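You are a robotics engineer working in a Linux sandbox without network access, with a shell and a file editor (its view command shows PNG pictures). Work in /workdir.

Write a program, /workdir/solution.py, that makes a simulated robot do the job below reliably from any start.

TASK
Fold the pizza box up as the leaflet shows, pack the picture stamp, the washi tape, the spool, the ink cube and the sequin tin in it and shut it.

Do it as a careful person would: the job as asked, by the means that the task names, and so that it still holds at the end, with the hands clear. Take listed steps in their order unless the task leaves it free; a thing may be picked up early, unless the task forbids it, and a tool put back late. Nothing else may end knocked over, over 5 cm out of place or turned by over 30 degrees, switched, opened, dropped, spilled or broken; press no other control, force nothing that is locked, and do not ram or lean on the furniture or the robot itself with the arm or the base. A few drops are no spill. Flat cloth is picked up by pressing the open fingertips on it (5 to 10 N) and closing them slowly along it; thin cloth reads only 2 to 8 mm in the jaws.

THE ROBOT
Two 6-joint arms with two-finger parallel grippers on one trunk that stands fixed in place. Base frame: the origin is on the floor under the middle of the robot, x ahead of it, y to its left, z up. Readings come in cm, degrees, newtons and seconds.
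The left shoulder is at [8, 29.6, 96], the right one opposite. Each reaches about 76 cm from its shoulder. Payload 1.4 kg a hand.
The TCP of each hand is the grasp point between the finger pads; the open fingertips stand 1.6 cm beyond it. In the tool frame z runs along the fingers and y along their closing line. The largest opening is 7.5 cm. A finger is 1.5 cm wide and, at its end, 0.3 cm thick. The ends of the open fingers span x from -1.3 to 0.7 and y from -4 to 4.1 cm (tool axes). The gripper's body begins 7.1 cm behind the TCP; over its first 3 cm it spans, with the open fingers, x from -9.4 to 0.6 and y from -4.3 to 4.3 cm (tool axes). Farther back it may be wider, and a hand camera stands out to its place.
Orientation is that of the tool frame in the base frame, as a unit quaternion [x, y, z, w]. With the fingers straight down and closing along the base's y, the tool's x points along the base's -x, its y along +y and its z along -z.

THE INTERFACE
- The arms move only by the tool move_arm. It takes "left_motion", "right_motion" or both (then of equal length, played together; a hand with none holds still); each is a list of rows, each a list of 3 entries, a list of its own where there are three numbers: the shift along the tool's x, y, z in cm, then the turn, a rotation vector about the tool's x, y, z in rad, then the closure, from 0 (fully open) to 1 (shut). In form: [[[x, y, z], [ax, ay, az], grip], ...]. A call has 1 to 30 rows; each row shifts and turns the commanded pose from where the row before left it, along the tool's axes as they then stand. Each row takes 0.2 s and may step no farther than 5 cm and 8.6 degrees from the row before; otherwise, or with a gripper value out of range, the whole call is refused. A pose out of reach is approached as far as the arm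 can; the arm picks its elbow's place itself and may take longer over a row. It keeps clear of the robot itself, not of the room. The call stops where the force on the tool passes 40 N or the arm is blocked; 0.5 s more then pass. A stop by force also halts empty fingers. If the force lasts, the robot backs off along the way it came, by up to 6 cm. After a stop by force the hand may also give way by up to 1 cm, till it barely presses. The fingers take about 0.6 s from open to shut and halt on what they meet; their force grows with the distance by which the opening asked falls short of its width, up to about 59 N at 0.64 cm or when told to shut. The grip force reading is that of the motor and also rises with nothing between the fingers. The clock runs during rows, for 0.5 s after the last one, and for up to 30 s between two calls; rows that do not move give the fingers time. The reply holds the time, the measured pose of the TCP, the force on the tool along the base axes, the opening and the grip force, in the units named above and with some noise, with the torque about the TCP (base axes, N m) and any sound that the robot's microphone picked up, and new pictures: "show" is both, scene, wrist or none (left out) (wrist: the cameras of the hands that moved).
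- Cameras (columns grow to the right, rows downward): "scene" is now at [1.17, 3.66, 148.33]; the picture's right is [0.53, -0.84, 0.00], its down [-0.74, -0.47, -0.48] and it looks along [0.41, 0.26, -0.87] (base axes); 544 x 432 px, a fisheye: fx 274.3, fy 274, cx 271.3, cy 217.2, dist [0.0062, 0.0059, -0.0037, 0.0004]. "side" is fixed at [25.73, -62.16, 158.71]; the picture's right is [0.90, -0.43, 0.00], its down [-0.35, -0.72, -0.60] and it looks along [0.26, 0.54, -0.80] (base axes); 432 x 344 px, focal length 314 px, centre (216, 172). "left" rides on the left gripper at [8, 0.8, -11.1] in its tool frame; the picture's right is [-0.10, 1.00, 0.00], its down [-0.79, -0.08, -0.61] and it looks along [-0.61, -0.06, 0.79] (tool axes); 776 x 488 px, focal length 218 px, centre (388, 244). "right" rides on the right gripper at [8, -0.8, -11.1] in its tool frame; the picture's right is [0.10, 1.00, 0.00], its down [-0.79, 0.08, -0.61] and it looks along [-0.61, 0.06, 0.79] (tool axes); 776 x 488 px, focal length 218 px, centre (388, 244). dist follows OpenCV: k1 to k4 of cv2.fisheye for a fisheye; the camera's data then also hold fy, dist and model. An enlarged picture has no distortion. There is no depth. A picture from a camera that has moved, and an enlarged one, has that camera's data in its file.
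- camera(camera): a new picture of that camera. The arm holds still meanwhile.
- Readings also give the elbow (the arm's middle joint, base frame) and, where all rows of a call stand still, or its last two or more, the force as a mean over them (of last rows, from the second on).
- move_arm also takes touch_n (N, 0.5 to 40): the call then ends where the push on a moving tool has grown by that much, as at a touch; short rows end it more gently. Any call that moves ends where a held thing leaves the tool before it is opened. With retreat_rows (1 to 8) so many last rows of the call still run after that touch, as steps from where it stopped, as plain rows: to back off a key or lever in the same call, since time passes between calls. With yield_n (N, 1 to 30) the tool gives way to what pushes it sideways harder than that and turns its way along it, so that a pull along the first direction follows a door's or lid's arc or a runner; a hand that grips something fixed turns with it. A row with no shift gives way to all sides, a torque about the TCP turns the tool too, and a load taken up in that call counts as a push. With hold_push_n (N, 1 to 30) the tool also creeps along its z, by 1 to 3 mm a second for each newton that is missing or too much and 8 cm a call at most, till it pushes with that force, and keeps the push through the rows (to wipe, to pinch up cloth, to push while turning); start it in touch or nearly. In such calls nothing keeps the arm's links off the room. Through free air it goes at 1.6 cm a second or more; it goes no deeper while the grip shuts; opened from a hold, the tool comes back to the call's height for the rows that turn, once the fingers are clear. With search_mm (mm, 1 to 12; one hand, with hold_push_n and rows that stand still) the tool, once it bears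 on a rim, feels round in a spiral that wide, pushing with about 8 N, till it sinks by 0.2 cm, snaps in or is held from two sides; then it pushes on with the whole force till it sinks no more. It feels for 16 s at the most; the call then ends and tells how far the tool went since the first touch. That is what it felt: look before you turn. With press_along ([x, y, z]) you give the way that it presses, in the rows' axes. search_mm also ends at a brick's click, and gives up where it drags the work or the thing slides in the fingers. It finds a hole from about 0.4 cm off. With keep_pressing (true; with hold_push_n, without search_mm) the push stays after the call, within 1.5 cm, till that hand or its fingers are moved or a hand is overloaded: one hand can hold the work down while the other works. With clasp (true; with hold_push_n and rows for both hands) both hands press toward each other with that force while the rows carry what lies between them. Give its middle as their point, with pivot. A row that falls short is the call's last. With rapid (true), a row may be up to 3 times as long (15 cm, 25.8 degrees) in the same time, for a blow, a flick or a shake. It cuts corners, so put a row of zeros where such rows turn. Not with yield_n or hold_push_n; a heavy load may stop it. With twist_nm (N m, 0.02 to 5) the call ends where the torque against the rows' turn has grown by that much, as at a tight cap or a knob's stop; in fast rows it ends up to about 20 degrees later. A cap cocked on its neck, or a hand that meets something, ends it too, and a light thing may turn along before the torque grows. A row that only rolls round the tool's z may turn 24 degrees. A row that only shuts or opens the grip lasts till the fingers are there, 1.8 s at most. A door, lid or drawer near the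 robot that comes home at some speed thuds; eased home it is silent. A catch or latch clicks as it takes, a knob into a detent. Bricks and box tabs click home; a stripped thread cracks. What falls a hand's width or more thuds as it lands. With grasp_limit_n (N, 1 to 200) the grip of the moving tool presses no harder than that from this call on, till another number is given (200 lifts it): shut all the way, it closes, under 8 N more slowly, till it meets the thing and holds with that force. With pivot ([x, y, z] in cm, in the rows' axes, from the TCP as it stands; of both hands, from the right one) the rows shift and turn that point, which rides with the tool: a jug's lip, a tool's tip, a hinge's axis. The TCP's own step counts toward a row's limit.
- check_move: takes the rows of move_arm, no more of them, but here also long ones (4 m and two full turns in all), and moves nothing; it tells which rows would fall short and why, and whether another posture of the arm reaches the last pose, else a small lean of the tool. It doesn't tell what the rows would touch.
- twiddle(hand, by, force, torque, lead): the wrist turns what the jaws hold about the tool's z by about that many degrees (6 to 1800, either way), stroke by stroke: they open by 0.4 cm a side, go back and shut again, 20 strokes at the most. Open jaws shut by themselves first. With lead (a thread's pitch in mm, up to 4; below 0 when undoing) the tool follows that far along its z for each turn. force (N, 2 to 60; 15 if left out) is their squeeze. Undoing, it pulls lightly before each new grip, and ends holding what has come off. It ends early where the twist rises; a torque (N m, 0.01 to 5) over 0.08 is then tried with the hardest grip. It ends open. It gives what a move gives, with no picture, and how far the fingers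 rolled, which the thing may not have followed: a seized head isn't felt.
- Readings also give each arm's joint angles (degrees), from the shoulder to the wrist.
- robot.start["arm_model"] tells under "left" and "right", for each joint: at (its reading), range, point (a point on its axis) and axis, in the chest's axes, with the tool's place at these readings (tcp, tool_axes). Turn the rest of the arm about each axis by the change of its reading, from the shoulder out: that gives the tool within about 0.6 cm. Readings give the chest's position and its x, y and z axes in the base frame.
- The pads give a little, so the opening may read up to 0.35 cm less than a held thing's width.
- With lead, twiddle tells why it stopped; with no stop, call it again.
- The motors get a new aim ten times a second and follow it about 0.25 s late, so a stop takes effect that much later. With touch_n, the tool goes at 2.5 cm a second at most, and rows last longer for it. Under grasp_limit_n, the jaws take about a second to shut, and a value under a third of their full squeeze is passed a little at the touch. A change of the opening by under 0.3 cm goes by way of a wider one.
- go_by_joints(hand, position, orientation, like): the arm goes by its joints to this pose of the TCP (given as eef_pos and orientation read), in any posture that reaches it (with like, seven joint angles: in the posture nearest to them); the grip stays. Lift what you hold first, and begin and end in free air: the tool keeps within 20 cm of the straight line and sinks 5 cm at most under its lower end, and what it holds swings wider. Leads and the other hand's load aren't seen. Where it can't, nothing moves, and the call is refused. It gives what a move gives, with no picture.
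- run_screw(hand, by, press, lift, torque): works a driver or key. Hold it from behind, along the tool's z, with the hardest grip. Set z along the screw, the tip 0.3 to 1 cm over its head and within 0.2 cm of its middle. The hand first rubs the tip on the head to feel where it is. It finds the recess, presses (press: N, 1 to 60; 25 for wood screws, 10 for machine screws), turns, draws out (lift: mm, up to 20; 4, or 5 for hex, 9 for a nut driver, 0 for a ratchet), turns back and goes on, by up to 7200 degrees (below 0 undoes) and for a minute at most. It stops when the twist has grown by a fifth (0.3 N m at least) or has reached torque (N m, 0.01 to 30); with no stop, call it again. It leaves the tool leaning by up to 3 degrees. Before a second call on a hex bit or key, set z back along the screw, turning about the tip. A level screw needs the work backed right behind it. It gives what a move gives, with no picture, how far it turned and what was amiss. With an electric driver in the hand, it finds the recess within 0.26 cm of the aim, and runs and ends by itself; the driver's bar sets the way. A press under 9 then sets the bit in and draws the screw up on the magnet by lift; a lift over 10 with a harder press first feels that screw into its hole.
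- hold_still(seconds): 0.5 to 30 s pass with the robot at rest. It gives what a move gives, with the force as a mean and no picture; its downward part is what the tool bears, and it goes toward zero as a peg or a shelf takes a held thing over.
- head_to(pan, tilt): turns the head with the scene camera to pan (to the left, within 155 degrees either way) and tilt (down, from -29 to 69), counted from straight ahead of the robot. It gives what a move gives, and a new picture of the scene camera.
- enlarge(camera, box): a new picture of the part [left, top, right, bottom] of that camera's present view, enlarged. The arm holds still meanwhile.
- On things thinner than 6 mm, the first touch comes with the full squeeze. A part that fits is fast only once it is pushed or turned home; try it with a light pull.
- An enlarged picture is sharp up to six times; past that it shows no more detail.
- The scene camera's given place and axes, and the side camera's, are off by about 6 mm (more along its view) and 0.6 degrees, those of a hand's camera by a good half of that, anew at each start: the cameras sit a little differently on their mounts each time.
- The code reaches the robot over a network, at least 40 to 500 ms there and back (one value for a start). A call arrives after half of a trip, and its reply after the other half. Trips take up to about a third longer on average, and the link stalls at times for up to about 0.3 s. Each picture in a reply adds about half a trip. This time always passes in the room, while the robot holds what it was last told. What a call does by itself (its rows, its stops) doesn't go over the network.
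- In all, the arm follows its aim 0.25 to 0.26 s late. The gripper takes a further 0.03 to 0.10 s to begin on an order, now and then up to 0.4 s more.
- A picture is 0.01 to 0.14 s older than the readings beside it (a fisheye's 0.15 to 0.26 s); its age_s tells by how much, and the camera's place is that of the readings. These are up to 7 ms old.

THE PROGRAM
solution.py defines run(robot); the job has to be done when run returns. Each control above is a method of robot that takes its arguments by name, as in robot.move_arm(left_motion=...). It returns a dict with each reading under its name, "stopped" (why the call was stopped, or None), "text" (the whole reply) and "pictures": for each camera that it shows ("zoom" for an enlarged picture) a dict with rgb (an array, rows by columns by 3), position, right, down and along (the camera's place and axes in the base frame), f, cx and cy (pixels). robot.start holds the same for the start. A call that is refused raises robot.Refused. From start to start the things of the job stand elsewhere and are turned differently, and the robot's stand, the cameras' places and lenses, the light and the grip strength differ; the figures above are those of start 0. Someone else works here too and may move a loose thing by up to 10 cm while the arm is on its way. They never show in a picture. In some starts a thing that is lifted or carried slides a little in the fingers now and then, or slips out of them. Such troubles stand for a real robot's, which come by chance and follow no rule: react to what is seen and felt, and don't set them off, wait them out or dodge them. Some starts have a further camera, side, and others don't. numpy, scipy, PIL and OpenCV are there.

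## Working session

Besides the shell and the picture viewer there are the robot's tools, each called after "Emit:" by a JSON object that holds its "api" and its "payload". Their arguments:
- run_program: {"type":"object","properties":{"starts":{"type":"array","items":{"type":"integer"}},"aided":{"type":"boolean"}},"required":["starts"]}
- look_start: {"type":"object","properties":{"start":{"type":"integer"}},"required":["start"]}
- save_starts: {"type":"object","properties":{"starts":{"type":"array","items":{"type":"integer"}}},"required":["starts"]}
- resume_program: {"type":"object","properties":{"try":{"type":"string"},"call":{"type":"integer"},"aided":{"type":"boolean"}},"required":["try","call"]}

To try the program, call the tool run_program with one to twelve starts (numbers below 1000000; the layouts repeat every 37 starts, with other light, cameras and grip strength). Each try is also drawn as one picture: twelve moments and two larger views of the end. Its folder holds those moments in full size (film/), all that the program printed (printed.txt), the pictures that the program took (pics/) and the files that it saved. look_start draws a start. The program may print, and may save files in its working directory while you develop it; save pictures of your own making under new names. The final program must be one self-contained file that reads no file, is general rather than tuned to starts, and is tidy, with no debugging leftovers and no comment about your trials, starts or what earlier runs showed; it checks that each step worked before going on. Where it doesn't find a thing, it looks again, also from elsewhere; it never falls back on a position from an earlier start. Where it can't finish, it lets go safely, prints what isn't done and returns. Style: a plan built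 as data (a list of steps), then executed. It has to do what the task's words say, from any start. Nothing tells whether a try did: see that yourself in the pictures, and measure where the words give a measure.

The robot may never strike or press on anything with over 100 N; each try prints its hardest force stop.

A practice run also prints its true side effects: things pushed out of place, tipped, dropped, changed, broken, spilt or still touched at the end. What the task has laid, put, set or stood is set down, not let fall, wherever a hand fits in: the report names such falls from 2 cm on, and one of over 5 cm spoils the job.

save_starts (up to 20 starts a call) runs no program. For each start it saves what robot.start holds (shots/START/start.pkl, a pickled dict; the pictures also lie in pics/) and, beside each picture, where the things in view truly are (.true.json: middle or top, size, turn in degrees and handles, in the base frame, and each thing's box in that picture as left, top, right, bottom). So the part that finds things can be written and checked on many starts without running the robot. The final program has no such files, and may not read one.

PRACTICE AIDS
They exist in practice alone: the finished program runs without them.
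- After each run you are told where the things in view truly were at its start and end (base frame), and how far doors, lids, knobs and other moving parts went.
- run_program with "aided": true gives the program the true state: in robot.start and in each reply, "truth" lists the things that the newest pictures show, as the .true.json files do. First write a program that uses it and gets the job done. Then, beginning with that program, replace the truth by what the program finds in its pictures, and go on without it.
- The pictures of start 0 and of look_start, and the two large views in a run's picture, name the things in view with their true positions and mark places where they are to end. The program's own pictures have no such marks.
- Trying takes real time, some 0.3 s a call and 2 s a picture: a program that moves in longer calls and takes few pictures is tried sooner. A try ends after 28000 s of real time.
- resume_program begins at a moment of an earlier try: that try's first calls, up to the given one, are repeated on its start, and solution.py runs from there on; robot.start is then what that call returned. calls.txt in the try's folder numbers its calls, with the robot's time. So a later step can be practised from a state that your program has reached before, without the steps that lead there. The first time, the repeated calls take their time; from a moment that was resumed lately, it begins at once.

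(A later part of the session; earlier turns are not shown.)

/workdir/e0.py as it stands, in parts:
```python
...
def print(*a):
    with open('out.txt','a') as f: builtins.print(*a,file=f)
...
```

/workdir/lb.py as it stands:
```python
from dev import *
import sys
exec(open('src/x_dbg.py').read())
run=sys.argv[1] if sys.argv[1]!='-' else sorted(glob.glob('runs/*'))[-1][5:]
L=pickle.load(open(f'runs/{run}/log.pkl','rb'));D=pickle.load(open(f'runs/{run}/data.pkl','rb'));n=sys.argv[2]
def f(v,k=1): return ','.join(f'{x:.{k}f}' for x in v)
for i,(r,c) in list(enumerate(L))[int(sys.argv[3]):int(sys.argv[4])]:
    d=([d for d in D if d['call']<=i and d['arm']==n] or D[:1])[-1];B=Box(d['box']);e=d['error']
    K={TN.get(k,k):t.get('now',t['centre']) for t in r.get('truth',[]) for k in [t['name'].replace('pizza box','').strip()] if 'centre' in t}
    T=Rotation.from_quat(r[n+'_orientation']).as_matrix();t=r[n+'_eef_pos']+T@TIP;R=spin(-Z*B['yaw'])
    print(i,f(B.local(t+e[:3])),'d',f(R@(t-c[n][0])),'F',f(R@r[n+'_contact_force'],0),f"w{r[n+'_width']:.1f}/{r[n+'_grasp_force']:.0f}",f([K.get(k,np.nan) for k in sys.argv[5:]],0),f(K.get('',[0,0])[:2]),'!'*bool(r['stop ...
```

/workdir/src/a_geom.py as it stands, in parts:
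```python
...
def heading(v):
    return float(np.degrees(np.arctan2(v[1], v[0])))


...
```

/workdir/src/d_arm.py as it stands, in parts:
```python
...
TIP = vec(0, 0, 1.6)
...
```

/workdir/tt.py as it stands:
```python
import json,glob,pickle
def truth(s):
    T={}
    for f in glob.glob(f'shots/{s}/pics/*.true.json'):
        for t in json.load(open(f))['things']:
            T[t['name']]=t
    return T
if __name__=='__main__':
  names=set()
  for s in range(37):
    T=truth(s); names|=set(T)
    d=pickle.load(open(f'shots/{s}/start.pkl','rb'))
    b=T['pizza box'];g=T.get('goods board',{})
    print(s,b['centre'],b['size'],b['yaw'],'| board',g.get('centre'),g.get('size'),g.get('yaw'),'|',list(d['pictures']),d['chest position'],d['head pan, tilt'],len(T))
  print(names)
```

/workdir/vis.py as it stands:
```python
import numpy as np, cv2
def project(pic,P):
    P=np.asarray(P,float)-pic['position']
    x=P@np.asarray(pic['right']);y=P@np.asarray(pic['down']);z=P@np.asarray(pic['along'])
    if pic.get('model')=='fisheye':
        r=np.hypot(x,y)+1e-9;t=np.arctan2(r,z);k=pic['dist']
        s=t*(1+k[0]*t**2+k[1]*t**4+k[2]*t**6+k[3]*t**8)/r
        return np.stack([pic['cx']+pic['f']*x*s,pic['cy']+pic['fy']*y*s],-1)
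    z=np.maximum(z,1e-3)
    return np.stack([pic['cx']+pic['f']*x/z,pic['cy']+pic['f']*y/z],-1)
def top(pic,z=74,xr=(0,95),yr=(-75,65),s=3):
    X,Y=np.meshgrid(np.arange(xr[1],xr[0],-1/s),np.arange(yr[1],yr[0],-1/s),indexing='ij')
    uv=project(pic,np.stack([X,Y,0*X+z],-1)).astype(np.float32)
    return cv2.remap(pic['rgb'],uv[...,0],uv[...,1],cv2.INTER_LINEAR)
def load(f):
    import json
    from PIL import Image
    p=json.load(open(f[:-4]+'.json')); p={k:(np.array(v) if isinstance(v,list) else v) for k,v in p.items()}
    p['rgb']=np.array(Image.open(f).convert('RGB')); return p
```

```bash
cd /workdir && cat runs/083_start8/out.txt
```

```text
 spot 455 ink cube [42.3 20.4 74.8] [-0.3 -0.2]
 L0 c460/6 t1004 r m0.9 x 39 y -19 yaw 187 front 87 top 93 inner 91 flap 89 Rside 92 Rfear 94 Rbear 91 Rwing 95 Lside 91 Lfear 86 Lbear 92 Lwing 98 top 93!=83
 L1 c465/10 t1015 r m1.0 top 92!=83 inner 89!=96
 spot 466 ink cube [ 41.  -13.9  74.3] [-0.3 -0. ]
 spot 468 sequin tin [38.2 27.9 74.8] [0.4 0.3]
 spot 470 sequin tin [38.  27.8 74.8] [0.2 0.2]
 spot 473 sequin tin [37.  27.2 74.8] [-0.8 -0.4]
 L2 c478/18 t1045 l m0.9 top 92!=83 inner 89!=96
  !! 21 None ['left hand out of reach, approached as far as the arm can: row 12 (row 12: the ar']
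 L3 c483/22 t1054 l m0.6 x 42 y -23 top 92!=83 inner 89!=96
 spot 484 sequin tin [ 36.4 -15.7  74.3] [ 0.6 -0.3]
 spot 486 sequin tin [ 36.4 -15.7  74.3] [ 0.6 -0.3]
 L4 c491/27 t1071 l m0.9 x 40 y -18 front 91 top 92!=83 inner 89!=96
 L5 c496/31 t1083 l m0.9 top 92!=83 inner 89!=96
 spot 497 sequin tin [ 36.3 -14.4  74.3] [ 0.3 -0.1]
 spot 499 picture stamp [46.8 27.8 74.8] [-0.1 -0.7]
 L6 c504/36 t1102 l m0.9 top 92!=83 inner 89!=96
 L7 c509/40 t1112 l m0.9 y -19 front 88 top 92!=83 inner 89!=96
 spot 510 picture stamp [ 36.9 -20.9  74.3] [ 0.5 -0.6]
 spot 513 picture stamp [ 36.5 -20.2  74.3] [0.1 0.1]
 L8 c518/46 t1135 r m0.9 top 91!=83 inner 89!=97
 L9 c523/50 t1146 r m1.0 top 91!=83 inner 89!=97
 spot 524 picture stamp [ 36.8 -21.5  74.3] [0.1 0.1]
 spot 527 spool [51.6 21.3 74.8] [-0.6 -0.4]
 L10 c532/56 t1168 l m0.8 flap 86 Lfear 83 top 92!=83 inner 89!=97 Lfear 83!=90
 L11 c537/60 t1177 l m0.6 x 42 y -24 top 92!=83 inner 89!=97 Lfear 83!=90
 spot 538 spool [ 42.4 -23.8  74.3] [ 1.5 -5.4]
 spot 541 spool None None
 spot 544 spool [ 41.5 -20.3  74.3] [ 0.6 -1.9]
 spot 546 spool [ 43.5 -17.1  74.3] [2.6 1.3]
 spot 548 spool [ 41.8 -17.4  74.3] [0.9 1. ]
 spot 550 spool [ 41.8 -17.2  74.3] [0.9 1.2]
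  !! 69 None ['right hand out of reach, approached as far as the arm can: row 1 (row 1: the arm']
 L12 c556/71 t1210 r m0.9 x 39 y -19 top 91!=82 inner 89!=97 Lfear 83!=90 Rfear 96!=90
 spot 557 spool None None
 L13 c559/72 t1216 r m1.0 top 92!=82 inner 90!=97 Lfear 83!=90 Rfear 96!=90
 spot 560 spool None None
 L14 c562/73 t1220 r m0.9 top 91!=82 inner 89!=97 Lfear 83!=90 Rfear 96!=90
 spot 563 spool [ 40.3 -19.5  74.3] [ 0.4 -2.8]
 spot 565 spool [ 43.4 -16.1  74.3] [3.5 0.6]
 spot 567 spool [ 41.  -17.4  74.3] [ 1.1 -0.7]
 spot 569 spool [ 40.8 -17.5  74.3] [ 0.9 -0.8]
 L15 c574/80 t1240 r m1.0 front 91 top 90!=82 inner 88!=97
 spot 575 spool [ 40.8 -16.9  74.3] [0.9 0.7]
 spot 577 spool [ 40.5 -16.6  74.3] [0.6 1. ]
  !! 84 None ['right hand out of reach, approached as far as the arm can: row 1 (row 1: the arm']
 L16 c583/86 t1255 r m1.0 top 90 top 90!=82 inner 88!=97
 spot 584 spool None None
 L17 c586/87 t1258 r m0.9 top 90!=82 inner 89!=97 Lfear 84!=90
 spot 587 spool None None
 L18 c589/88 t1263 r m0.9 top 90!=82 inner 89!=97
 spot 590 spool [ 41.  -16.6  74.3] [ 0.9 -0.9]
 spot 592 spool None None
 spot 595 spool [ 40.7 -17.6  74.3] [ 0.6 -1.9]
 spot 597 spool None None
 spot 600 spool [ 40.7 -17.6  74.3] [ 0.6 -1.9]
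 spot 602 spool [ 43.2 -15.   74.3] [3.1 0.7]
 spot 604 spool [ 40.7 -16.6  74.3] [ 0.6 -0.9]
 spot 606 spool [ 40.6 -16.7  74.3] [ 0.5 -1. ]
 L19 c611/99 t1297 r m1.0 top 90!=80 inner 89!=99
 spot 612 spool None None
 L20 c614/100 t1300 r m1.0 top 90!=80 inner 89!=99
 spot 615 spool None None
 L21 c617/101 t1305 r m0.9 top 90!=80 inner 89!=99
 spot 618 spool [ 40.9 -17.   74.3] [ 0.6 -1.4]
shift right ('right side', 0, 1, 0, 0) [ 39. -18. 186.] [ 35. -15. 186.]
 L22 c620/102 t1310 r m0.8 top 90!=80 inner 89!=99
 spot 627 washi tape [56.  28.8 74.8] [-0.1 -0.7]
 L23 c632/112 t1338 l m1.0 x 36 y -16 top 90!=80 inner 89!=100
 L24 c637/116 t1347 l m0.9 top 90!=80 inner 89!=100
 spot 638 washi tape [ 38.6 -18.6  74.3] [-0.5  1.1]
 spot 642 washi tape [ 38.8 -19.9  74.3] [-0.3 -0.2]
 L25 c647/123 t1369 r m0.9 Lbear 87 Lbear 87!=80 top 90!=80 inner 89!=100
 L26 c652/127 t1380 r m1.0 Rside 89 Lbear 86!=80 top 90!=80 inner 90!=100
 spot 653 washi tape [ 38.8 -19.5  74.3] [-0.  -0.2]
done pack the goods
 L27 c656/129 t1388 l m1.0 Lbear 83 top 90!=80 inner 90!=100
 L28 c659/131 t1395 r m0.9 top 90!=79 inner 90!=101
 L29 c667/138 t1421 r m0.9 back 11 lid 4 top 90!=77 inner 90!=104 Lwing 96!=89
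done raise the back wall
 L30 c669/139 t1430 r m0.9 top 90!=77 inner 90!=104
 L31 c675/144 t1448 l m1.0 y -15 front 87 back 88 lid 26 top 90!=75 inner 90!=104
 L32 c677/145 t1464 l m0.9 lid 55 top 90!=75
 L33 c689/156 t1490 r m0.8 x 34 y -4 back 67 flap 89 flap 89!=104 top 90!=75 inner 90!=104
 L34 c693/159 t1503 l m0.6 flap 82 Rwing 91 top 90!=75 inner 90!=104
 L35 c696/161 t1514 r m0.6 back 62 flap 77 top 90!=76 inner 90!=105 flap 77!=88 lid 57!=50
 L36 c700/164 t1527 l m0.8 yaw 190 back 97 lid 26 flap 69 flap 69!=106 lid 26!=80 top 90!=73 inner 90!=106
 L37 c702/165 t1540 l m0.8 x 39 y -20 lid 59 flap 78 top 90!=73 inner 90!=106 flap 78!=99 lid 59!=127
 L38 c714/176 t1572 r m0.7 x 44 y -35 yaw 197 back 38 lid 66 flap 92 Lbear 87 top 90!=75 inner 90!=104
shift right ('front', 0, -1, 0, 0) [ 44. -35. 197.] [ 42. -23. 187.]
 L39 c718/179 t1590 r m0.9 front 91 back 27 lid 77 Rbear 96 top 90!=75 inner 90!=104 Lbear 87!=101
 L40 c726/186 t1613 l m0.9 x 43 y -24 yaw 187 Rbear 99 top 90!=74 inner 90!=105
  !! 187 None ['left hand out of reach, approached as far as the arm can: row 1 (row 1: the arm ']
 L41 c729/188 t1617 r m1.0 flap 88 top 90!=74 inner 91!=105
  !! 191 None ['left hand out of reach, approached as far as the arm can: row 8 (row 8: the arm ']
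 L42 c734/192 t1629 l m0.6 y -20 back 93 lid 10 Lside 88 lid 10!=75 top 90!=74 inner 91!=105
 L43 c736/193 t1653 l m0.4 y -19 front 87 back 55 lid 72 lid 72!=82 back 55!=26 top 90!=74 Lbear 87!=101 inner 91!=105
st recent call last):
  File "solution.py", line 2042, in run
    try: main(Counted(robot))
         ~~~~^^^^^^^^^^^^^^^^
  File "solution.py", line 2051, in main
    steps(job,7)
    ~~~~~^^^^^^^
  File "solution.py", line 2039, in steps
    job.work(plan[i][1],[t for _,l in plan[i+1:i+2] for t in l]);print('done',plan[i][0])
    ~~~~~~~~^^^^^^^^^^^^^^^^^^^^^^^^^^^^^^^^^^^^^^^^^^^^^^^^^^^^
  File "solution.py", line 1917, in work
    task.attempt(self, arm, way.key)
    ~~~~~~~~~~~~^^^^^^^^^^^^^^^^^^^^
  File "solution.py", line 1662, in attempt
    job.look(helper)
    ~~~~~~~~^^^^^^^^
  File "solution.py", line 1785, in look
    self.go(arm, (*arm.pointing(self.box.point(0, 2), aside)[:2], back[2] if self.body.carrying else WIDEST))
                                                                             ^^^^^^^^^^^^^^^^^^
AttributeError: 'Body' object has no attribute 'carrying'
```

View /workdir/runs/083_start8/film.png

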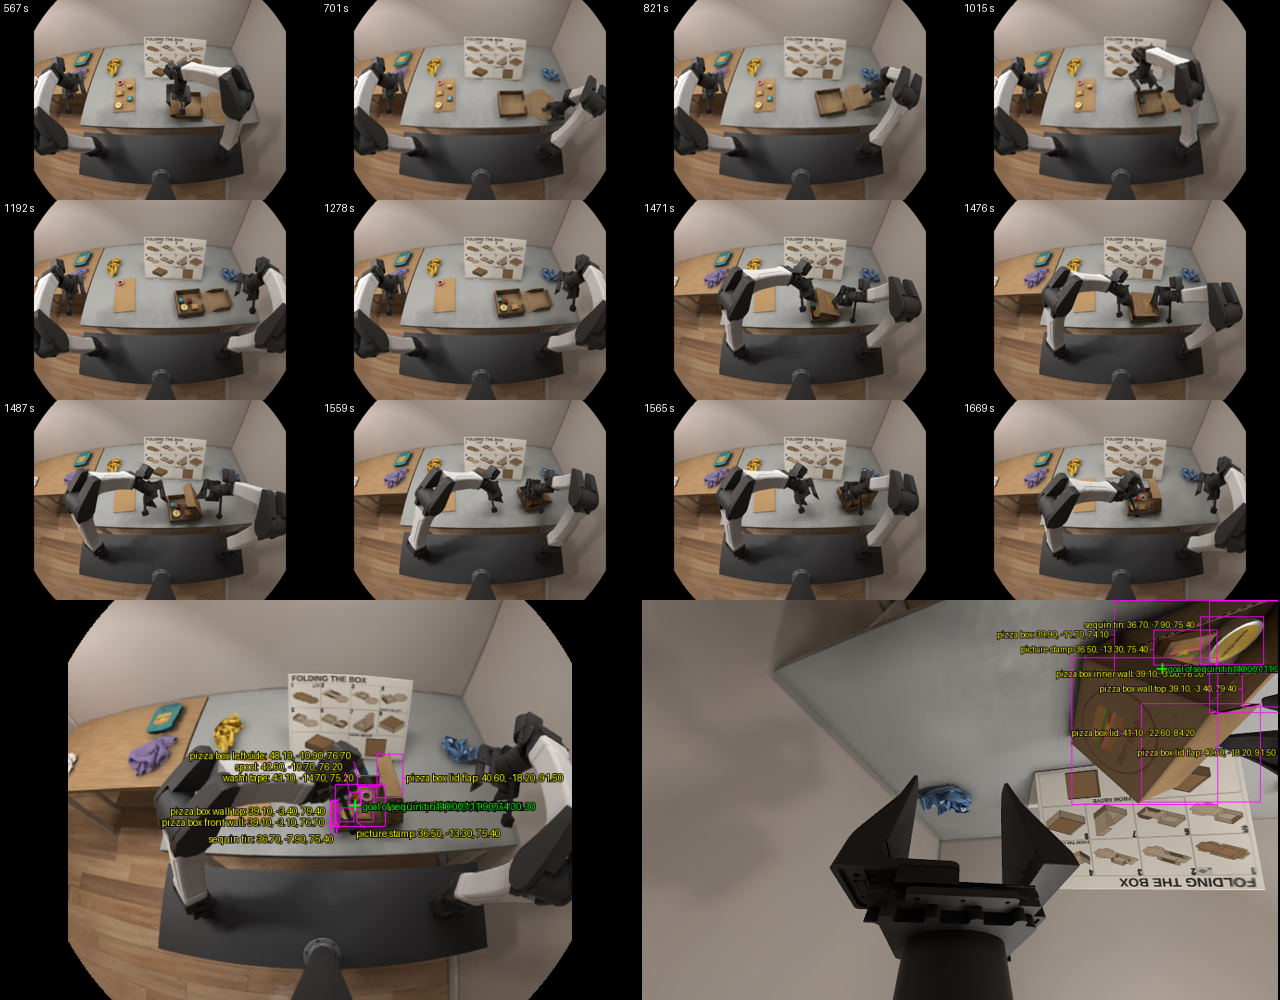

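```bash
cd /workdir; cat > gl.py <<'E'
# python3 gl.py RUN ARM FROM TO good : tip and good in true box frame
from dev import *
import sys
run,n,a,b,g=sys.argv[1:6];L=pickle.load(open(f'runs/{run}/log.pkl','rb'));D=pickle.load(open(f'runs/{run}/data.pkl','rb'))
def f(v,k=1): return ','.join(f'{x:.{k}f}' for x in v)
for i,(r,c) in list(enumerate(L))[int(a):int(b)]:
    d=([d for d in D if d['call']<=i and d['arm']==n] or [dict(error=D[0]['both'][n])])[-1];e=d['error']
    K={t['name']:t for t in r.get('truth',[])};G=K.get(g);B=K.get('pizza box')
    T=Rotation.from_quat(r[n+'_orientation']).as_matrix();t=r[n+'_eef_pos']+T@TIP
    print(i,f(t+e[:3]),'d',f(t-c[n][0]),'F',f(r[n+'_contact_force'],0),f"w{r[n+'_width']:.1f}/{r[n+'_grasp_force']:.0f}",'lean',f([np.degrees(np.arccos(-T[2,2])),heading(-T[:,0])],0),'|',G and f([*G['centre'],G['tilt']]),'|',B and f([*B['centre'][:2],B['yaw']]))
E
python3 gl.py 083_start8 left 13 22 'sequin tin'; python3 gl.py 083_start8 left 31 40 'picture stamp';python3 gl.py 083_start8 left 51 60 spool; python3 gl.py 083_start8 left 107 116 'washi tape'; python3 gl.py 083_start8 right 1 10 'ink cube'; cat dev.py ev.py
```

```text
13 37.9,27.6,82.5 d 0.1,-0.2,0.2 F -0,-0,2 w7.5/0 lean 17,-3 | 37.8,27.6,75.9,0.0 | 39.3,-18.4,-173.0
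14 37.0,27.0,75.6 d 0.2,-0.2,0.2 F 0,-1,2 w6.8/0 lean 16,-2 | 37.8,27.6,75.9,0.0 | 39.3,-18.4,-173.0
15 37.0,27.1,75.5 d 0.3,-0.1,0.2 F -1,0,-0 w4.3/15 lean 16,-3 | 37.8,27.6,75.9,0.0 | 39.3,-18.4,-173.0
16 36.9,26.9,82.9 d 0.1,-0.3,0.1 F -1,1,-3 w4.3/15 lean 16,-3 | 37.6,27.4,83.2,0.0 | 39.3,-18.4,-173.0
17 35.8,-15.5,82.6 d 0.2,0.2,-0.3 F 3,-6,-1 w4.3/14 lean 14,-55 | 36.3,-16.7,83.5,2.0 | 39.3,-18.4,-173.0
18 36.0,-15.5,81.7 d 0.3,-0.3,-0.1 F -3,3,1 w4.3/14 lean 13,-55 | 36.2,-16.0,80.9,4.0 | 39.3,-18.4,-173.0
19 35.7,-15.1,75.7 d -0.0,0.1,0.9 F -3,5,12 w4.3/16 lean 13,-55 | 35.8,-15.4,75.4,0.0 | 39.3,-18.4,-173.0
20 35.9,-15.4,82.5 d 0.2,-0.1,-0.3 F 1,-2,-1 w5.2/0 lean 14,-55 | 35.8,-15.4,75.4,0.0 | 39.2,-18.4,-173.0
21 34.6,-13.3,86.0 d 0.2,-0.2,0.2 F -6,10,-1 w7.5/0 lean 16,-59 | 35.8,-15.4,75.4,0.0 | 39.2,-18.4,-173.0
31 46.2,27.5,82.5 d 0.0,0.0,0.0 F 0,-1,-1 w7.5/0 lean 29,-80 | 46.9,28.5,75.9,0.0 | 39.2,-18.0,-174.0
32 46.9,27.7,75.6 d 0.1,-0.0,0.1 F -4,-1,1 w6.0/0 lean 29,-80 | 46.9,28.5,75.9,0.0 | 39.2,-18.0,-174.0
33 46.9,27.7,75.5 d 0.1,0.0,0.0 F -1,-0,0 w3.6/12 lean 29,-80 | 46.9,28.5,75.9,1.0 | 39.2,-18.0,-174.0
34 46.8,27.8,82.9 d 0.0,0.0,-0.0 F 4,0,-2 w3.6/13 lean 29,-80 | 46.8,28.5,83.3,1.0 | 39.2,-18.0,-174.0
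35 36.9,-21.4,82.7 d 0.0,0.0,-0.2 F 3,-4,-2 w3.5/15 lean 29,-86 | 37.2,-22.4,84.5,2.0 | 39.2,-18.0,-174.0
36 36.9,-20.6,81.7 d 0.5,-0.2,-0.3 F -6,10,-2 w3.5/15 lean 28,-85 | 35.5,-18.9,78.1,6.0 | 39.2,-18.0,-174.0
37 36.6,-20.9,76.1 d 0.2,-0.4,1.2 F -0,3,12 w3.6/16 lean 29,-85 | 36.4,-20.3,75.4,1.0 | 39.4,-18.4,-174.0
38 36.4,-20.5,82.6 d -0.0,-0.0,-0.3 F -3,3,-2 w4.6/0 lean 28,-85 | 36.4,-20.3,75.4,0.0 | 39.4,-18.4,-174.0
39 34.2,-17.0,85.0 d -0.1,0.0,-0.2 F 3,-3,-1 w7.5/0 lean 25,-61 | 36.4,-20.3,75.4,0.0 | 39.4,-18.4,-174.0
51 51.4,20.9,82.6 d 0.1,0.1,0.1 F -4,0,0 w7.5/0 lean 31,-19 | 52.2,21.7,76.3,0.0 | 39.4,-18.4,-174.0
52 51.6,21.4,75.7 d -0.0,0.1,0.3 F -0,0,1 w6.2/0 lean 31,-19 | 52.2,21.7,76.3,0.0 | 39.4,-18.4,-174.0
53 51.6,21.4,75.7 d -0.0,0.1,0.3 F -2,1,2 w3.6/13 lean 31,-19 | 52.2,21.9,76.3,0.0 | 39.4,-18.4,-174.0
54 51.7,21.4,82.9 d 0.1,0.2,-0.1 F -1,0,-3 w3.6/14 lean 31,-19 | 52.3,21.9,83.3,0.0 | 39.4,-18.4,-174.0
55 41.8,-17.5,82.9 d -0.2,0.4,-0.1 F 3,-2,-1 w3.6/14 lean 28,-86 | 42.3,-18.8,84.4,2.0 | 39.4,-18.4,-174.0
56 41.8,-17.5,82.0 d 0.0,0.2,0.1 F 2,-2,-2 w3.6/14 lean 27,-85 | 41.6,-18.0,80.9,5.0 | 39.4,-18.4,-174.0
57 41.5,-18.3,76.3 d -0.3,-0.6,1.4 F -4,5,13 w3.3/14 lean 30,-84 | 41.0,-17.8,76.5,74.0 | 39.5,-18.4,-174.0
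58 41.9,-17.9,83.3 d 0.1,-0.2,0.4 F 0,2,1 w4.6/0 lean 28,-85 | 40.9,-18.4,76.2,90.0 | 39.5,-18.4,-174.0
59 39.7,-14.8,85.4 d 0.3,-0.3,0.2 F -7,9,-1 w7.5/0 lean 27,-56 | 40.9,-18.4,76.2,90.0 | 39.5,-18.4,-174.0
107 55.1,28.4,82.7 d -0.0,-0.2,0.2 F -4,1,1 w7.5/0 lean 31,-5 | 56.1,29.5,75.7,0.0 | 35.7,-15.1,-174.0
108 56.1,28.9,75.9 d 0.0,0.1,0.4 F 0,-1,1 w6.6/0 lean 31,-5 | 56.1,29.5,75.7,0.0 | 35.7,-15.1,-174.0
109 56.0,28.9,75.9 d 0.0,0.1,0.4 F -1,0,1 w4.1/14 lean 31,-5 | 56.1,29.5,75.7,0.0 | 35.7,-15.1,-174.0
110 56.0,28.8,83.2 d -0.0,0.1,0.2 F 4,0,-4 w4.1/14 lean 31,-5 | 56.0,29.6,82.9,0.0 | 35.7,-15.1,-174.0
111 38.8,-19.2,83.2 d 0.3,0.0,0.3 F 1,-2,1 w4.1/15 lean 28,-86 | 38.2,-19.1,82.5,5.0 | 35.7,-15.1,-174.0
112 39.5,-19.7,82.2 d 0.1,0.1,0.2 F 1,-2,1 w4.1/15 lean 29,-86 | 39.0,-19.5,81.8,4.0 | 35.7,-15.1,-174.0
113 39.4,-19.9,75.3 d 0.0,-0.0,0.4 F -3,4,5 w4.0/14 lean 29,-86 | 39.1,-19.7,75.2,0.0 | 35.7,-15.1,-174.0
114 39.3,-19.7,82.8 d -0.1,0.1,-0.1 F 4,-6,-0 w5.1/0 lean 29,-85 | 39.1,-19.7,75.2,0.0 | 35.7,-15.1,-174.0
115 37.1,-16.3,84.9 d -0.1,0.2,-0.3 F -2,2,-3 w7.5/0 lean 27,-59 | 39.1,-19.7,75.2,0.0 | 35.7,-15.1,-174.0
1 41.8,19.6,82.6 d 0.1,-0.2,0.0 F -4,-5,0 w7.5/0 lean 39,85 | 42.6,20.6,75.8,0.0 | 39.3,-18.4,-173.0
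2 42.4,20.7,75.6 d -0.0,0.2,0.1 F -6,-6,0 w6.0/0 lean 40,83 | 42.6,20.7,75.8,0.0 | 39.3,-18.4,-173.0
3 42.4,20.7,75.6 d 0.0,0.2,0.1 F -4,-5,2 w3.4/15 lean 40,83 | 42.6,20.7,75.8,0.0 | 39.3,-18.4,-173.0
4 42.4,20.6,82.7 d 0.0,0.1,-0.3 F -1,-2,-2 w3.4/15 lean 39,83 | 42.6,20.7,82.8,1.0 | 39.3,-18.4,-173.0
5 41.6,-13.4,82.9 d 0.0,0.1,-0.0 F 4,1,-1 w3.4/14 lean 27,96 | 41.8,-13.5,83.4,14.0 | 39.3,-18.4,-173.0
6 41.3,-13.7,82.1 d 0.0,0.0,0.2 F -1,-0,2 w3.4/14 lean 28,96 | 41.4,-13.7,82.7,13.0 | 39.3,-18.4,-173.0
7 41.2,-13.7,74.9 d -0.0,-0.0,0.1 F 1,1,2 w3.4/13 lean 28,96 | 41.3,-13.8,75.6,12.0 | 39.3,-18.4,-173.0
8 41.3,-13.7,82.8 d 0.0,0.0,-0.1 F -1,-0,-2 w4.4/0 lean 28,96 | 41.3,-13.9,75.3,0.0 | 39.3,-18.4,-173.0
9 41.4,-13.6,86.4 d 0.1,0.0,0.1 F -3,-2,-1 w7.4/0 lean 2,25 | 41.3,-13.9,75.3,0.0 | 39.3,-18.4,-173.0
import glob,json,pickle,time
from PIL import Image
for f in sorted(glob.glob('/workdir/src/[a-w]_*.py')): exec(compile(open(f).read(),f,'exec'))
np.set_printoptions(precision=2,suppress=True,linewidth=170)
from vis import load
from tt import truth
def draw(box,pic,k=1):
    im=cv2.resize(pic['rgb'],None,fx=k,fy=k,interpolation=cv2.INTER_CUBIC)
    flat,panel,n,_,oc=Sight(pic,box).marks(box,pic)
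    for (u,v),o in zip(project(pic,box.carry(flat,panel)),oc):
        cv2.circle(im,(int((u+.5)*k),int((v+.5)*k)),1,(0,0,255) if o else (255,0,0),-1)
    return im
def show(ims,cols=2):
    H=max(i.shape[0] for i in ims);W=max(i.shape[1] for i in ims);cols=min(cols,len(ims))
    M=Image.new('RGB',(W*cols,H*((len(ims)+cols-1)//cols)))
    for k,i in enumerate(ims): M.paste(Image.fromarray(i),(W*(k%cols),H*(k//cols)))
    M.save('/workdir/pics/m.png')
def truebox(s):
    T=truth(s);b=T['pizza box'];P=[];Q=[]
    for n,q in {'':(0,0),' right side':(10.71,0),' left side':(-10.71,0),' back wall':(0,11.24),' front wall':(0,-11.23),' inner wall':(0,-16.96),' lid':(0,21.92),' lid flap':(0,32.15),' right back ear':(10.7,11.18),' right front ear':(10.7,-11.24),' left front ear':(-10.7,-11.24),' right lid wing':(9.69,22.26)}.items():
        if 'pizza box'+n in T: P.append(complex(*T['pizza box'+n]['centre'][:2]));Q.append(complex(*q))
    P=np.array(P);Q=np.array(Q);r=((P-P.mean())*np.conj(Q-Q.mean())).sum();r/=abs(r);c=P.mean()-r*Q.mean()
    return flat_box(c.real,c.imag,np.degrees(np.angle(r)))
from dev import *
import sys
from multiprocessing import Pool
exec(open('src/x_dbg.py').read())
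cv2.setNumThreads(1)
ROOMS={8:(23.5,(47.3,25,-84.8)),0:(33,(51.3,18.4,-65)),14:(24,(32.8,26.8,174))}
def known(d): return {TN.get(n,n):t['now'] for t in d['truth'] if 'now' in t for n in [t['name'].replace('pizza box','').strip()]}
def cases(run,sel=None):
    D=pickle.load(open(f'runs/{run}/data.pkl','rb'))
    return [(run,i,D[i-1],D[i]) for i in range(1,len(D)) if sel is None or i in sel]
def one(c):
    run,i,p,d=c;pic=dict(d['pic'],rgb=cv2.imdecode(d['pic']['rgb'],1))
    exp=Box(d['expected']);prev=p['box'];T=Box(d['box']);K=known(d)
    ch=[k for k in CREASES if abs(exp[k]-prev[k])>.01 or abs(T[k]-exp[k])>8]
    spans={k:(min(exp[k],prev[k],T[k])-20,max(exp[k],prev[k],T[k])+25) for k in ch}
    moved=bool(ch) or abs(exp['x']-T['x'])+abs(exp['y']-T['y'])>.3 or exp['x']!=prev['x']
    loose={**dict(zip(('x','y','yaw'),(1,1,2.5) if moved else (.2,.2,.4))),**{k:15 if k in ch else 1.5 for k in CREASES}}
    t=time.time()
    n=ROOMS[int(run.split('start')[1])];room=Room(n[0],n[0]+35,n[1])
    F=Fit(Sight(pic,exp,room),exp,d['tip'],d['before'],[.2,.2,.2,.7,.7,.35] if d['before'].any() else [.7,.7,.6,3,3,2],loose);box,e,m=F.solve(spans)
    if m.get('all',0)<.65: F.values=F.known;F.roam(5,15);box,e,m=F.solve(spans)
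    rel=box.local(d['tip']+e[:3])-T.local(d['tip']+d['error'][:3]);dy=wrap(box['yaw']-e[5]-T['yaw']+d['error'][5])
    err={k:box[k]-K[k] for k in K}
    return run,i,rel,dy,err,ch,m,time.time()-t,(box,e),{k:(exp[k],K[k]) for k in K}
if __name__=='__main__':
    if sys.argv[1]=='v':
        ims=[]
        for a in sys.argv[2:]:
            run,i=a.split(':');c=cases(run,[int(i)])[0];r=one(c);d=c[3]
            ims.append(draw(r[8][0],shifted(dict(d['pic'],rgb=cv2.imdecode(d['pic']['rgb'],1)),d['tip'],r[8][1]))[0:360,110:670])
        show(ims,2)
    else:
        R=Pool(2).map(one,[c for run in sys.argv[1:] for c in cases(run)])
        for run,i,rel,dy,err,ch,m,t,_,K in R:
            bad={k:v for k,v in err.items() if abs(v)>3.5}
            if bad or abs(rel).max()>.35 or abs(dy)>1.5 or m.get('all',0)<.5:
                print(f"{run}:{i}",rel.round(1),f"{dy:.0f} m{m.get('all',0):.1f}",*[f"{k}{'*'*(k in ch)} {K[k][0]:.0f}>{K[k][1]:.0f} err {v:.0f} m{m.get(k,-1):.1f};" for k,v in bad.items()])
        print(len(R),'rel',np.median([abs(r[2]) for r in R],0),'t',np.mean([r[7] for r in R]))
        print(*[f"{k} {np.median(v):.1f}/{np.percentile(abs(np.array(v)),85):.1f};" for k in CREASES for v in [[r[4][k] for r in R if k in r[4] and k in r[5]]] if v])
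```

```bash
cd /workdir && python3 - <<'E'
from dev import *
L=pickle.load(open('runs/083_start8/log.pkl','rb'));D=pickle.load(open('runs/083_start8/data.pkl','rb'))
for i in (17,18,19,35,36,37,55,56,57,111,112): 
    r=L[i][0];print(i,r['clock'],r['left_joint angles'],r['left_eef_pos'])
for i,g in ((2,'sequin tin'),(6,'picture stamp'),(10,'spool'),(23,'washi tape')):
    d=D[i];print(i,d['call'],d['tip'],d['error'],[t['centre'] for t in d['truth'] if t['name']==g])
print(L[36][0]['text'][:400])
for i,d in enumerate(D[:30]): print(i,d['arm'],d['error'],d['joints'][2])
E
```

```text
17 1044.7 [56.4, 71.7, 0.0, 22.1, 71.9, 90.7, 1.2] [35.73, -14.56, 84.25]
18 1046.4 [56.3, 75.9, 0.0, 17.2, 73.6, 91.1, 1.0] [36.01, -14.5, 82.74]
19 1049.3 [56.4, 72.4, 0.0, 37.9, 57.0, 91.2, 1.1] [35.67, -14.16, 76.73]
35 1102.3 [56.3, 74.2, 0.0, 19.7, 61.0, 75.9, -26.5] [36.92, -20.17, 84.08]
36 1104.0 [55.7, 68.9, 0.0, 35.7, 51.4, 75.8, -26.5] [36.89, -19.18, 81.63]
37 1106.8 [55.9, 70.5, 0.0, 45.6, 38.8, 75.1, -26.1] [36.63, -19.41, 75.99]
55 1167.6 [49.9, 75.5, 0.0, 16.5, 64.9, 74.1, -32.5] [41.8, -16.0, 84.15]
56 1169.3 [49.9, 77.2, 0.0, 17.1, 63.5, 74.0, -32.0] [41.78, -16.06, 82.33]
57 1172.1 [49.8, 74.0, 0.0, 37.2, 44.7, 71.5, -31.2] [41.54, -16.81, 76.61]
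111 1337.6 [53.5, 68.4, 0.0, 31.0, 56.9, 75.1, -29.5] [38.65, -17.82, 84.08]
112 1339.5 [53.0, 72.0, 0.0, 25.8, 57.6, 74.8, -29.3] [39.47, -18.3, 83.39]
2 18 [ 35.96 -14.88  82.7 ] [-0.21 -0.69  0.54 -4.13 -1.78  1.86] [[36.1, -16.5, 83.2]]
6 36 [ 36.96 -20.93  82.68] [-0.05 -0.71  1.47 -3.95 -1.83  1.94] [[37.1, -22.3, 84.1]]
10 56 [ 41.85 -16.75  82.74] [-0.02 -0.72  1.11 -3.92 -1.02  2.03] [[42.2, -18.7, 83.9]]
23 112 [ 38.69 -18.57  82.67] [-0.01 -0.63  0.18 -2.71 -0.43  2.3 ] [[38.1, -19.1, 82.4]]
clock: 1104.0
left_eef_pos: [36.89, -19.18, 81.63]
left_orientation: [0.657, 0.714, -0.17, 0.169]
left_contact_force: [-6.3, 9.9, -1.9]
left_moment: [-0.03, -0.05, 0.03]
left_width: 3.54
left_grasp_force: 14.7
left_joint angles: [55.7, 68.9, 0.0, 35.7, 51.4, 75.8, -26.5]
left_elbow: [21.1, 8.3, 105.56]
right_eef_pos: [31.38, -41.7, 98.63]
right_orientation: [0.18, 0.971, -0.021, 0.155]
right_conta
0 right [-0.    0.03 -0.15 -1.65 -1.17  0.52] 100.7
1 right [ 0.1  -0.04  0.01 -1.8  -1.41  0.52] 74.6
2 left [-0.21 -0.69  0.54 -4.13 -1.78  1.86] 22.1
3 left [-0.   -0.62  0.12 -2.93 -0.84  2.1 ] 51.4
4 left [-0.1  -0.56  0.17 -2.42 -0.66  1.98] 26.8
5 left [-0.06 -0.5   0.06 -2.82 -0.22  2.06] 55.4
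6 left [-0.05 -0.71  1.47 -3.95 -1.83  1.94] 19.7
7 left [-0.02 -0.78  0.12 -3.2   0.13  2.3 ] 62.9
8 right [ 0.09 -0.12  0.16 -1.89 -1.13  0.6 ] 114.9
9 right [ 0.06 -0.04  0.11 -1.6  -1.57  0.65] 99.2
10 left [-0.02 -0.72  1.11 -3.92 -1.02  2.03] 16.5
11 left [ 0.07 -0.67  0.57 -3.96 -0.92  2.62] 59.5
12 right [-0.09 -0.14  0.   -1.82 -1.7   0.89] 77.8
13 right [-0.05 -0.1   0.1  -1.28 -1.57  0.81] 82.2
14 right [-0.14 -0.1   0.01 -1.52 -1.77  0.94] 82.9
15 right [ 0.03 -0.07 -0.13 -1.5  -1.72  0.59] 80.7
16 right [ 0.05 -0.15 -0.15 -1.58 -1.51  0.49] 81.1
17 right [-0.01 -0.07  0.1  -1.44 -1.34  0.68] 85.9
18 right [-0.07 -0.06 -0.22 -1.79 -1.71  0.7 ] 86.8
19 right [-0.18 -0.26 -0.05 -2.01 -1.84  0.74] 81.1
20 right [-0.14 -0.28  0.13 -1.33 -1.65  0.73] 85.0
21 right [-0.14 -0.23 -0.25 -1.84 -1.83  0.74] 85.9
22 right [-0.16 -0.22 -0.03 -1.92 -1.72  0.84] 124.0
23 left [-0.01 -0.63  0.18 -2.71 -0.43  2.3 ] 31.0
24 left [-0.27 -0.32 -0.83 -1.76  0.62  2.26] 59.7
25 right [-0.01 -0.26  0.17 -2.13 -1.97  0.86] 106.5
26 right [ 0.05 -0.22  0.06 -1.89 -2.09  0.55] 90.1
27 left [-0.18 -0.65 -0.04 -2.6  -0.79  2.16] 51.9
28 right [-0.04 -0.21  0.29 -0.91 -1.12  0.64] 89.2
29 right [-0.05 -0.13  0.05 -1.55 -1.6   0.66] 85.9
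```

```bash
cd /workdir; python3 lb.py 083_start8 right 131 157 back lid flap 'right wing' 'left wing' 'right back ear' 'left back ear'; python3 lb.py 083_start8 left 144 156 back; ls runs/083_start8/pics | sed -n '/^2[23]/p' | tr '\n' ' '; cat mont.py v.py
```

```text
131 -7.5,25.0,2.7 d 0.2,-0.0,0.3 F -0,1,2 w3.0/0 nan,0,88,nan,98,nan,nan 35.7,-15.1 
132 -7.5,25.1,2.7 d 0.1,0.1,0.2 F -0,-0,1 w0.3/12 nan,0,88,nan,90,nan,nan 35.7,-15.1 
133 -7.6,17.3,14.2 d 0.1,0.3,-0.0 F 3,1,-5 w0.3/10 nan,6,88,nan,90,nan,nan 35.8,-15.7 
134 -7.6,17.3,14.2 d 0.1,0.3,0.0 F -1,1,-2 w0.3/10 nan,6,88,nan,90,nan,nan 35.8,-15.7 
135 -7.7,23.3,8.1 d 0.0,0.1,0.3 F -4,1,1 w0.3/10 nan,4,88,nan,89,nan,nan 35.8,-15.6 
136 -7.6,23.3,14.0 d 0.1,0.0,0.2 F 0,-0,-2 w2.5/0 nan,nan,88,nan,89,nan,nan 35.8,-15.6 
137 -7.6,23.8,13.3 d 0.1,0.1,0.4 F 0,1,1 w7.4/0 nan,nan,88,nan,89,nan,nan 35.8,-15.6 
138 0.1,32.0,11.8 d 0.1,0.1,0.2 F 1,-2,1 w0.0/16 nan,-1,88,nan,nan,nan,nan 35.8,-15.5 
139 0.2,24.4,10.8 d 0.2,20.9,-3.8 F -2,4,-1 w0.0/17 nan,6,88,95,89,nan,nan 35.8,-15.5 
140 0.0,3.9,17.0 d 0.0,0.5,2.5 F -0,1,3 w0.0/17 nan,21,88,95,89,nan,nan 35.7,-15.4 
141 0.0,3.4,14.9 d 0.0,-0.1,0.3 F 0,1,2 w0.0/17 nan,28,88,95,89,nan,nan 35.7,-15.4 
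142 0.1,3.4,14.8 d 0.1,-0.0,0.3 F -0,1,2 w0.0/17 nan,23,88,95,89,nan,nan 35.6,-14.2 
143 0.1,3.4,14.8 d 0.1,-0.0,0.3 F -0,1,2 w0.0/17 nan,22,88,95,89,nan,nan 35.6,-14.1 
144 0.2,5.4,6.7 d -0.0,-0.2,0.6 F 1,-1,3 w6.9/0 90,52,88,95,89,91,90 35.6,-13.9 
145 0.3,5.0,6.5 d -0.0,0.1,0.3 F 0,-1,1 w6.5/0 90,53,88,95,89,91,90 35.5,-13.8 
146 0.3,5.0,6.5 d -0.0,0.0,0.3 F -1,1,1 w6.3/0 90,52,88,95,89,91,90 35.5,-13.6 
147 0.3,5.0,6.5 d -0.0,0.1,0.3 F 0,-0,1 w6.3/0 89,55,111,95,89,91,90 35.5,-13.6 
148 0.3,4.9,6.2 d -0.0,0.0,0.3 F -1,2,-0 w6.3/0 88,62,110,95,nan,91,90 35.5,-13.6 
149 0.3,4.6,6.0 d -0.0,-0.2,0.5 F 1,0,0 w5.9/1 89,65,110,nan,nan,91,90 35.5,-13.6 
150 0.2,4.5,5.6 d -0.1,-0.2,0.4 F -4,2,0 w6.3/1 90,71,111,nan,nan,91,90 35.5,-13.6 
151 0.2,4.4,5.2 d -0.1,-0.2,0.3 F 2,1,2 w6.0/0 89,80,110,nan,nan,91,nan 35.5,-13.6 
152 0.2,4.4,5.1 d -0.1,-0.2,0.2 F 2,2,4 w6.0/1 88,81,93,95,89,91,90 35.5,-13.4 
153 0.2,4.2,4.9 d -0.1,-0.1,0.3 F 3,0,2 w6.2/0 90,85,94,95,89,91,90 35.5,-13.3 
154 0.4,7.5,12.0 d 0.1,0.1,0.1 F -0,-1,-2 w7.1/0 62,56,88,95,89,89,nan 35.5,-13.3 
155 0.2,-6.1,13.1 d -0.3,0.0,0.3 F 4,-0,2 w3.3/0 nan,58,105,95,89,nan,nan 34.6,-3.6 
156 8.1,37.1,22.8 d -0.2,-0.1,-0.2 F -0,0,-1 w7.5/0 nan,nan,89,95,nan,nan,nan 34.6,-3.6 
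144 -0.1,-12.5,11.5 d 0.5,0.1,-0.2 F -1,2,-1 w7.5/0 90 35.6,-13.9 
145 -0.1,-12.2,11.5 d 0.5,0.1,-0.2 F -2,0,-1 w7.5/0 90 35.5,-13.8 
146 0.4,-7.0,14.4 d 0.4,0.4,0.1 F 1,-2,-0 w0.0/32 90 35.5,-13.6 
147 0.6,-5.5,12.8 d 0.6,-0.1,-0.0 F 1,-5,1 w0.0/32 89 35.5,-13.6 
148 0.6,-6.3,11.0 d 0.6,-0.0,-0.1 F 2,-3,2 w0.0/32 88 35.5,-13.6 
149 0.5,-7.0,9.3 d 0.5,-0.1,0.0 F 1,0,2 w0.0/32 89 35.5,-13.6 
150 0.6,-7.4,7.4 d 0.6,-0.2,-0.0 F 0,-0,1 w0.0/32 90 35.5,-13.6 
151 0.7,-7.5,5.5 d 0.7,-0.1,-0.1 F 0,-0,1 w0.0/33 89 35.5,-13.6 
152 0.5,-13.5,11.1 d 0.5,0.1,-0.2 F -1,1,-2 w7.5/0 88 35.5,-13.4 
153 0.5,-13.5,11.1 d 0.5,0.1,-0.2 F -2,1,-1 w7.5/0 90 35.5,-13.3 
154 0.4,-13.5,11.1 d 0.4,0.1,-0.1 F 0,1,-1 w7.5/0 62 35.5,-13.3 
155 0.5,-14.1,10.8 d 0.5,-0.4,-0.4 F -1,-1,-2 w7.5/0 nan 34.6,-3.6 
import sys
from PIL import Image, ImageDraw
def mont(files,out,cols=3,w=None):
    ims=[Image.open(f).convert('RGB') for f in files]
    if w: ims=[i.resize((w,int(i.height*w/i.width)),Image.LANCZOS) for i in ims]
    W=max(i.width for i in ims);H=max(i.height for i in ims)
    cols=min(cols,len(ims))
    M=Image.new('RGB',(W*cols,H*((len(ims)+cols-1)//cols)))
    for k,i in enumerate(ims):
        ImageDraw.Draw(i).text((3,3),files[k].split('/')[-1],fill=(255,255,0))
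        M.paste(i,(W*(k%cols),H*(k//cols)))
    M.save(out)
if __name__=='__main__':
    mont(sys.argv[3:],'pics/m.png',int(sys.argv[1]),int(sys.argv[2]))
import sys,glob,os
from PIL import Image, ImageDraw
# v.py cam cols crop(l,t,r,b|0) scale [idx...]   newest run unless RUN set
run=os.environ.get('RUN'); run=sorted(glob.glob(f'runs/{run}_*' if run else 'runs/*'),key=os.path.getmtime)[-1]
fs=[f for c in sys.argv[1].split(',') for f in glob.glob(f'{run}/pics/*_{c}.png') if '/000_' not in f]
fs.sort(key=lambda f:int(os.path.basename(f).split('_')[0]))
print(run,len(fs))
if len(sys.argv)>5: fs=[fs[int(i)] for i in sys.argv[5:]]
ims=[Image.open(f).convert('RGB') for f in fs]
if sys.argv[3]!='0': ims=[i.crop(tuple(map(int,sys.argv[3].split(',')))) if i.width>700 else i for i in ims]
w=int(sys.argv[4]); ims=[i.resize((w,i.height*w//i.width),Image.LANCZOS) for i in ims]
cols=min(int(sys.argv[2]),len(ims));H=max(i.height for i in ims)
M=Image.new('RGB',(w*cols,H*((len(ims)+cols-1)//cols)))
for k,i in enumerate(ims):
    ImageDraw.Draw(i).text((3,3),os.path.basename(fs[k]),fill=(255,255,0)); M.paste(i,(w*(k%cols),H*(k//cols)))
M.save('pics/m.png')
```

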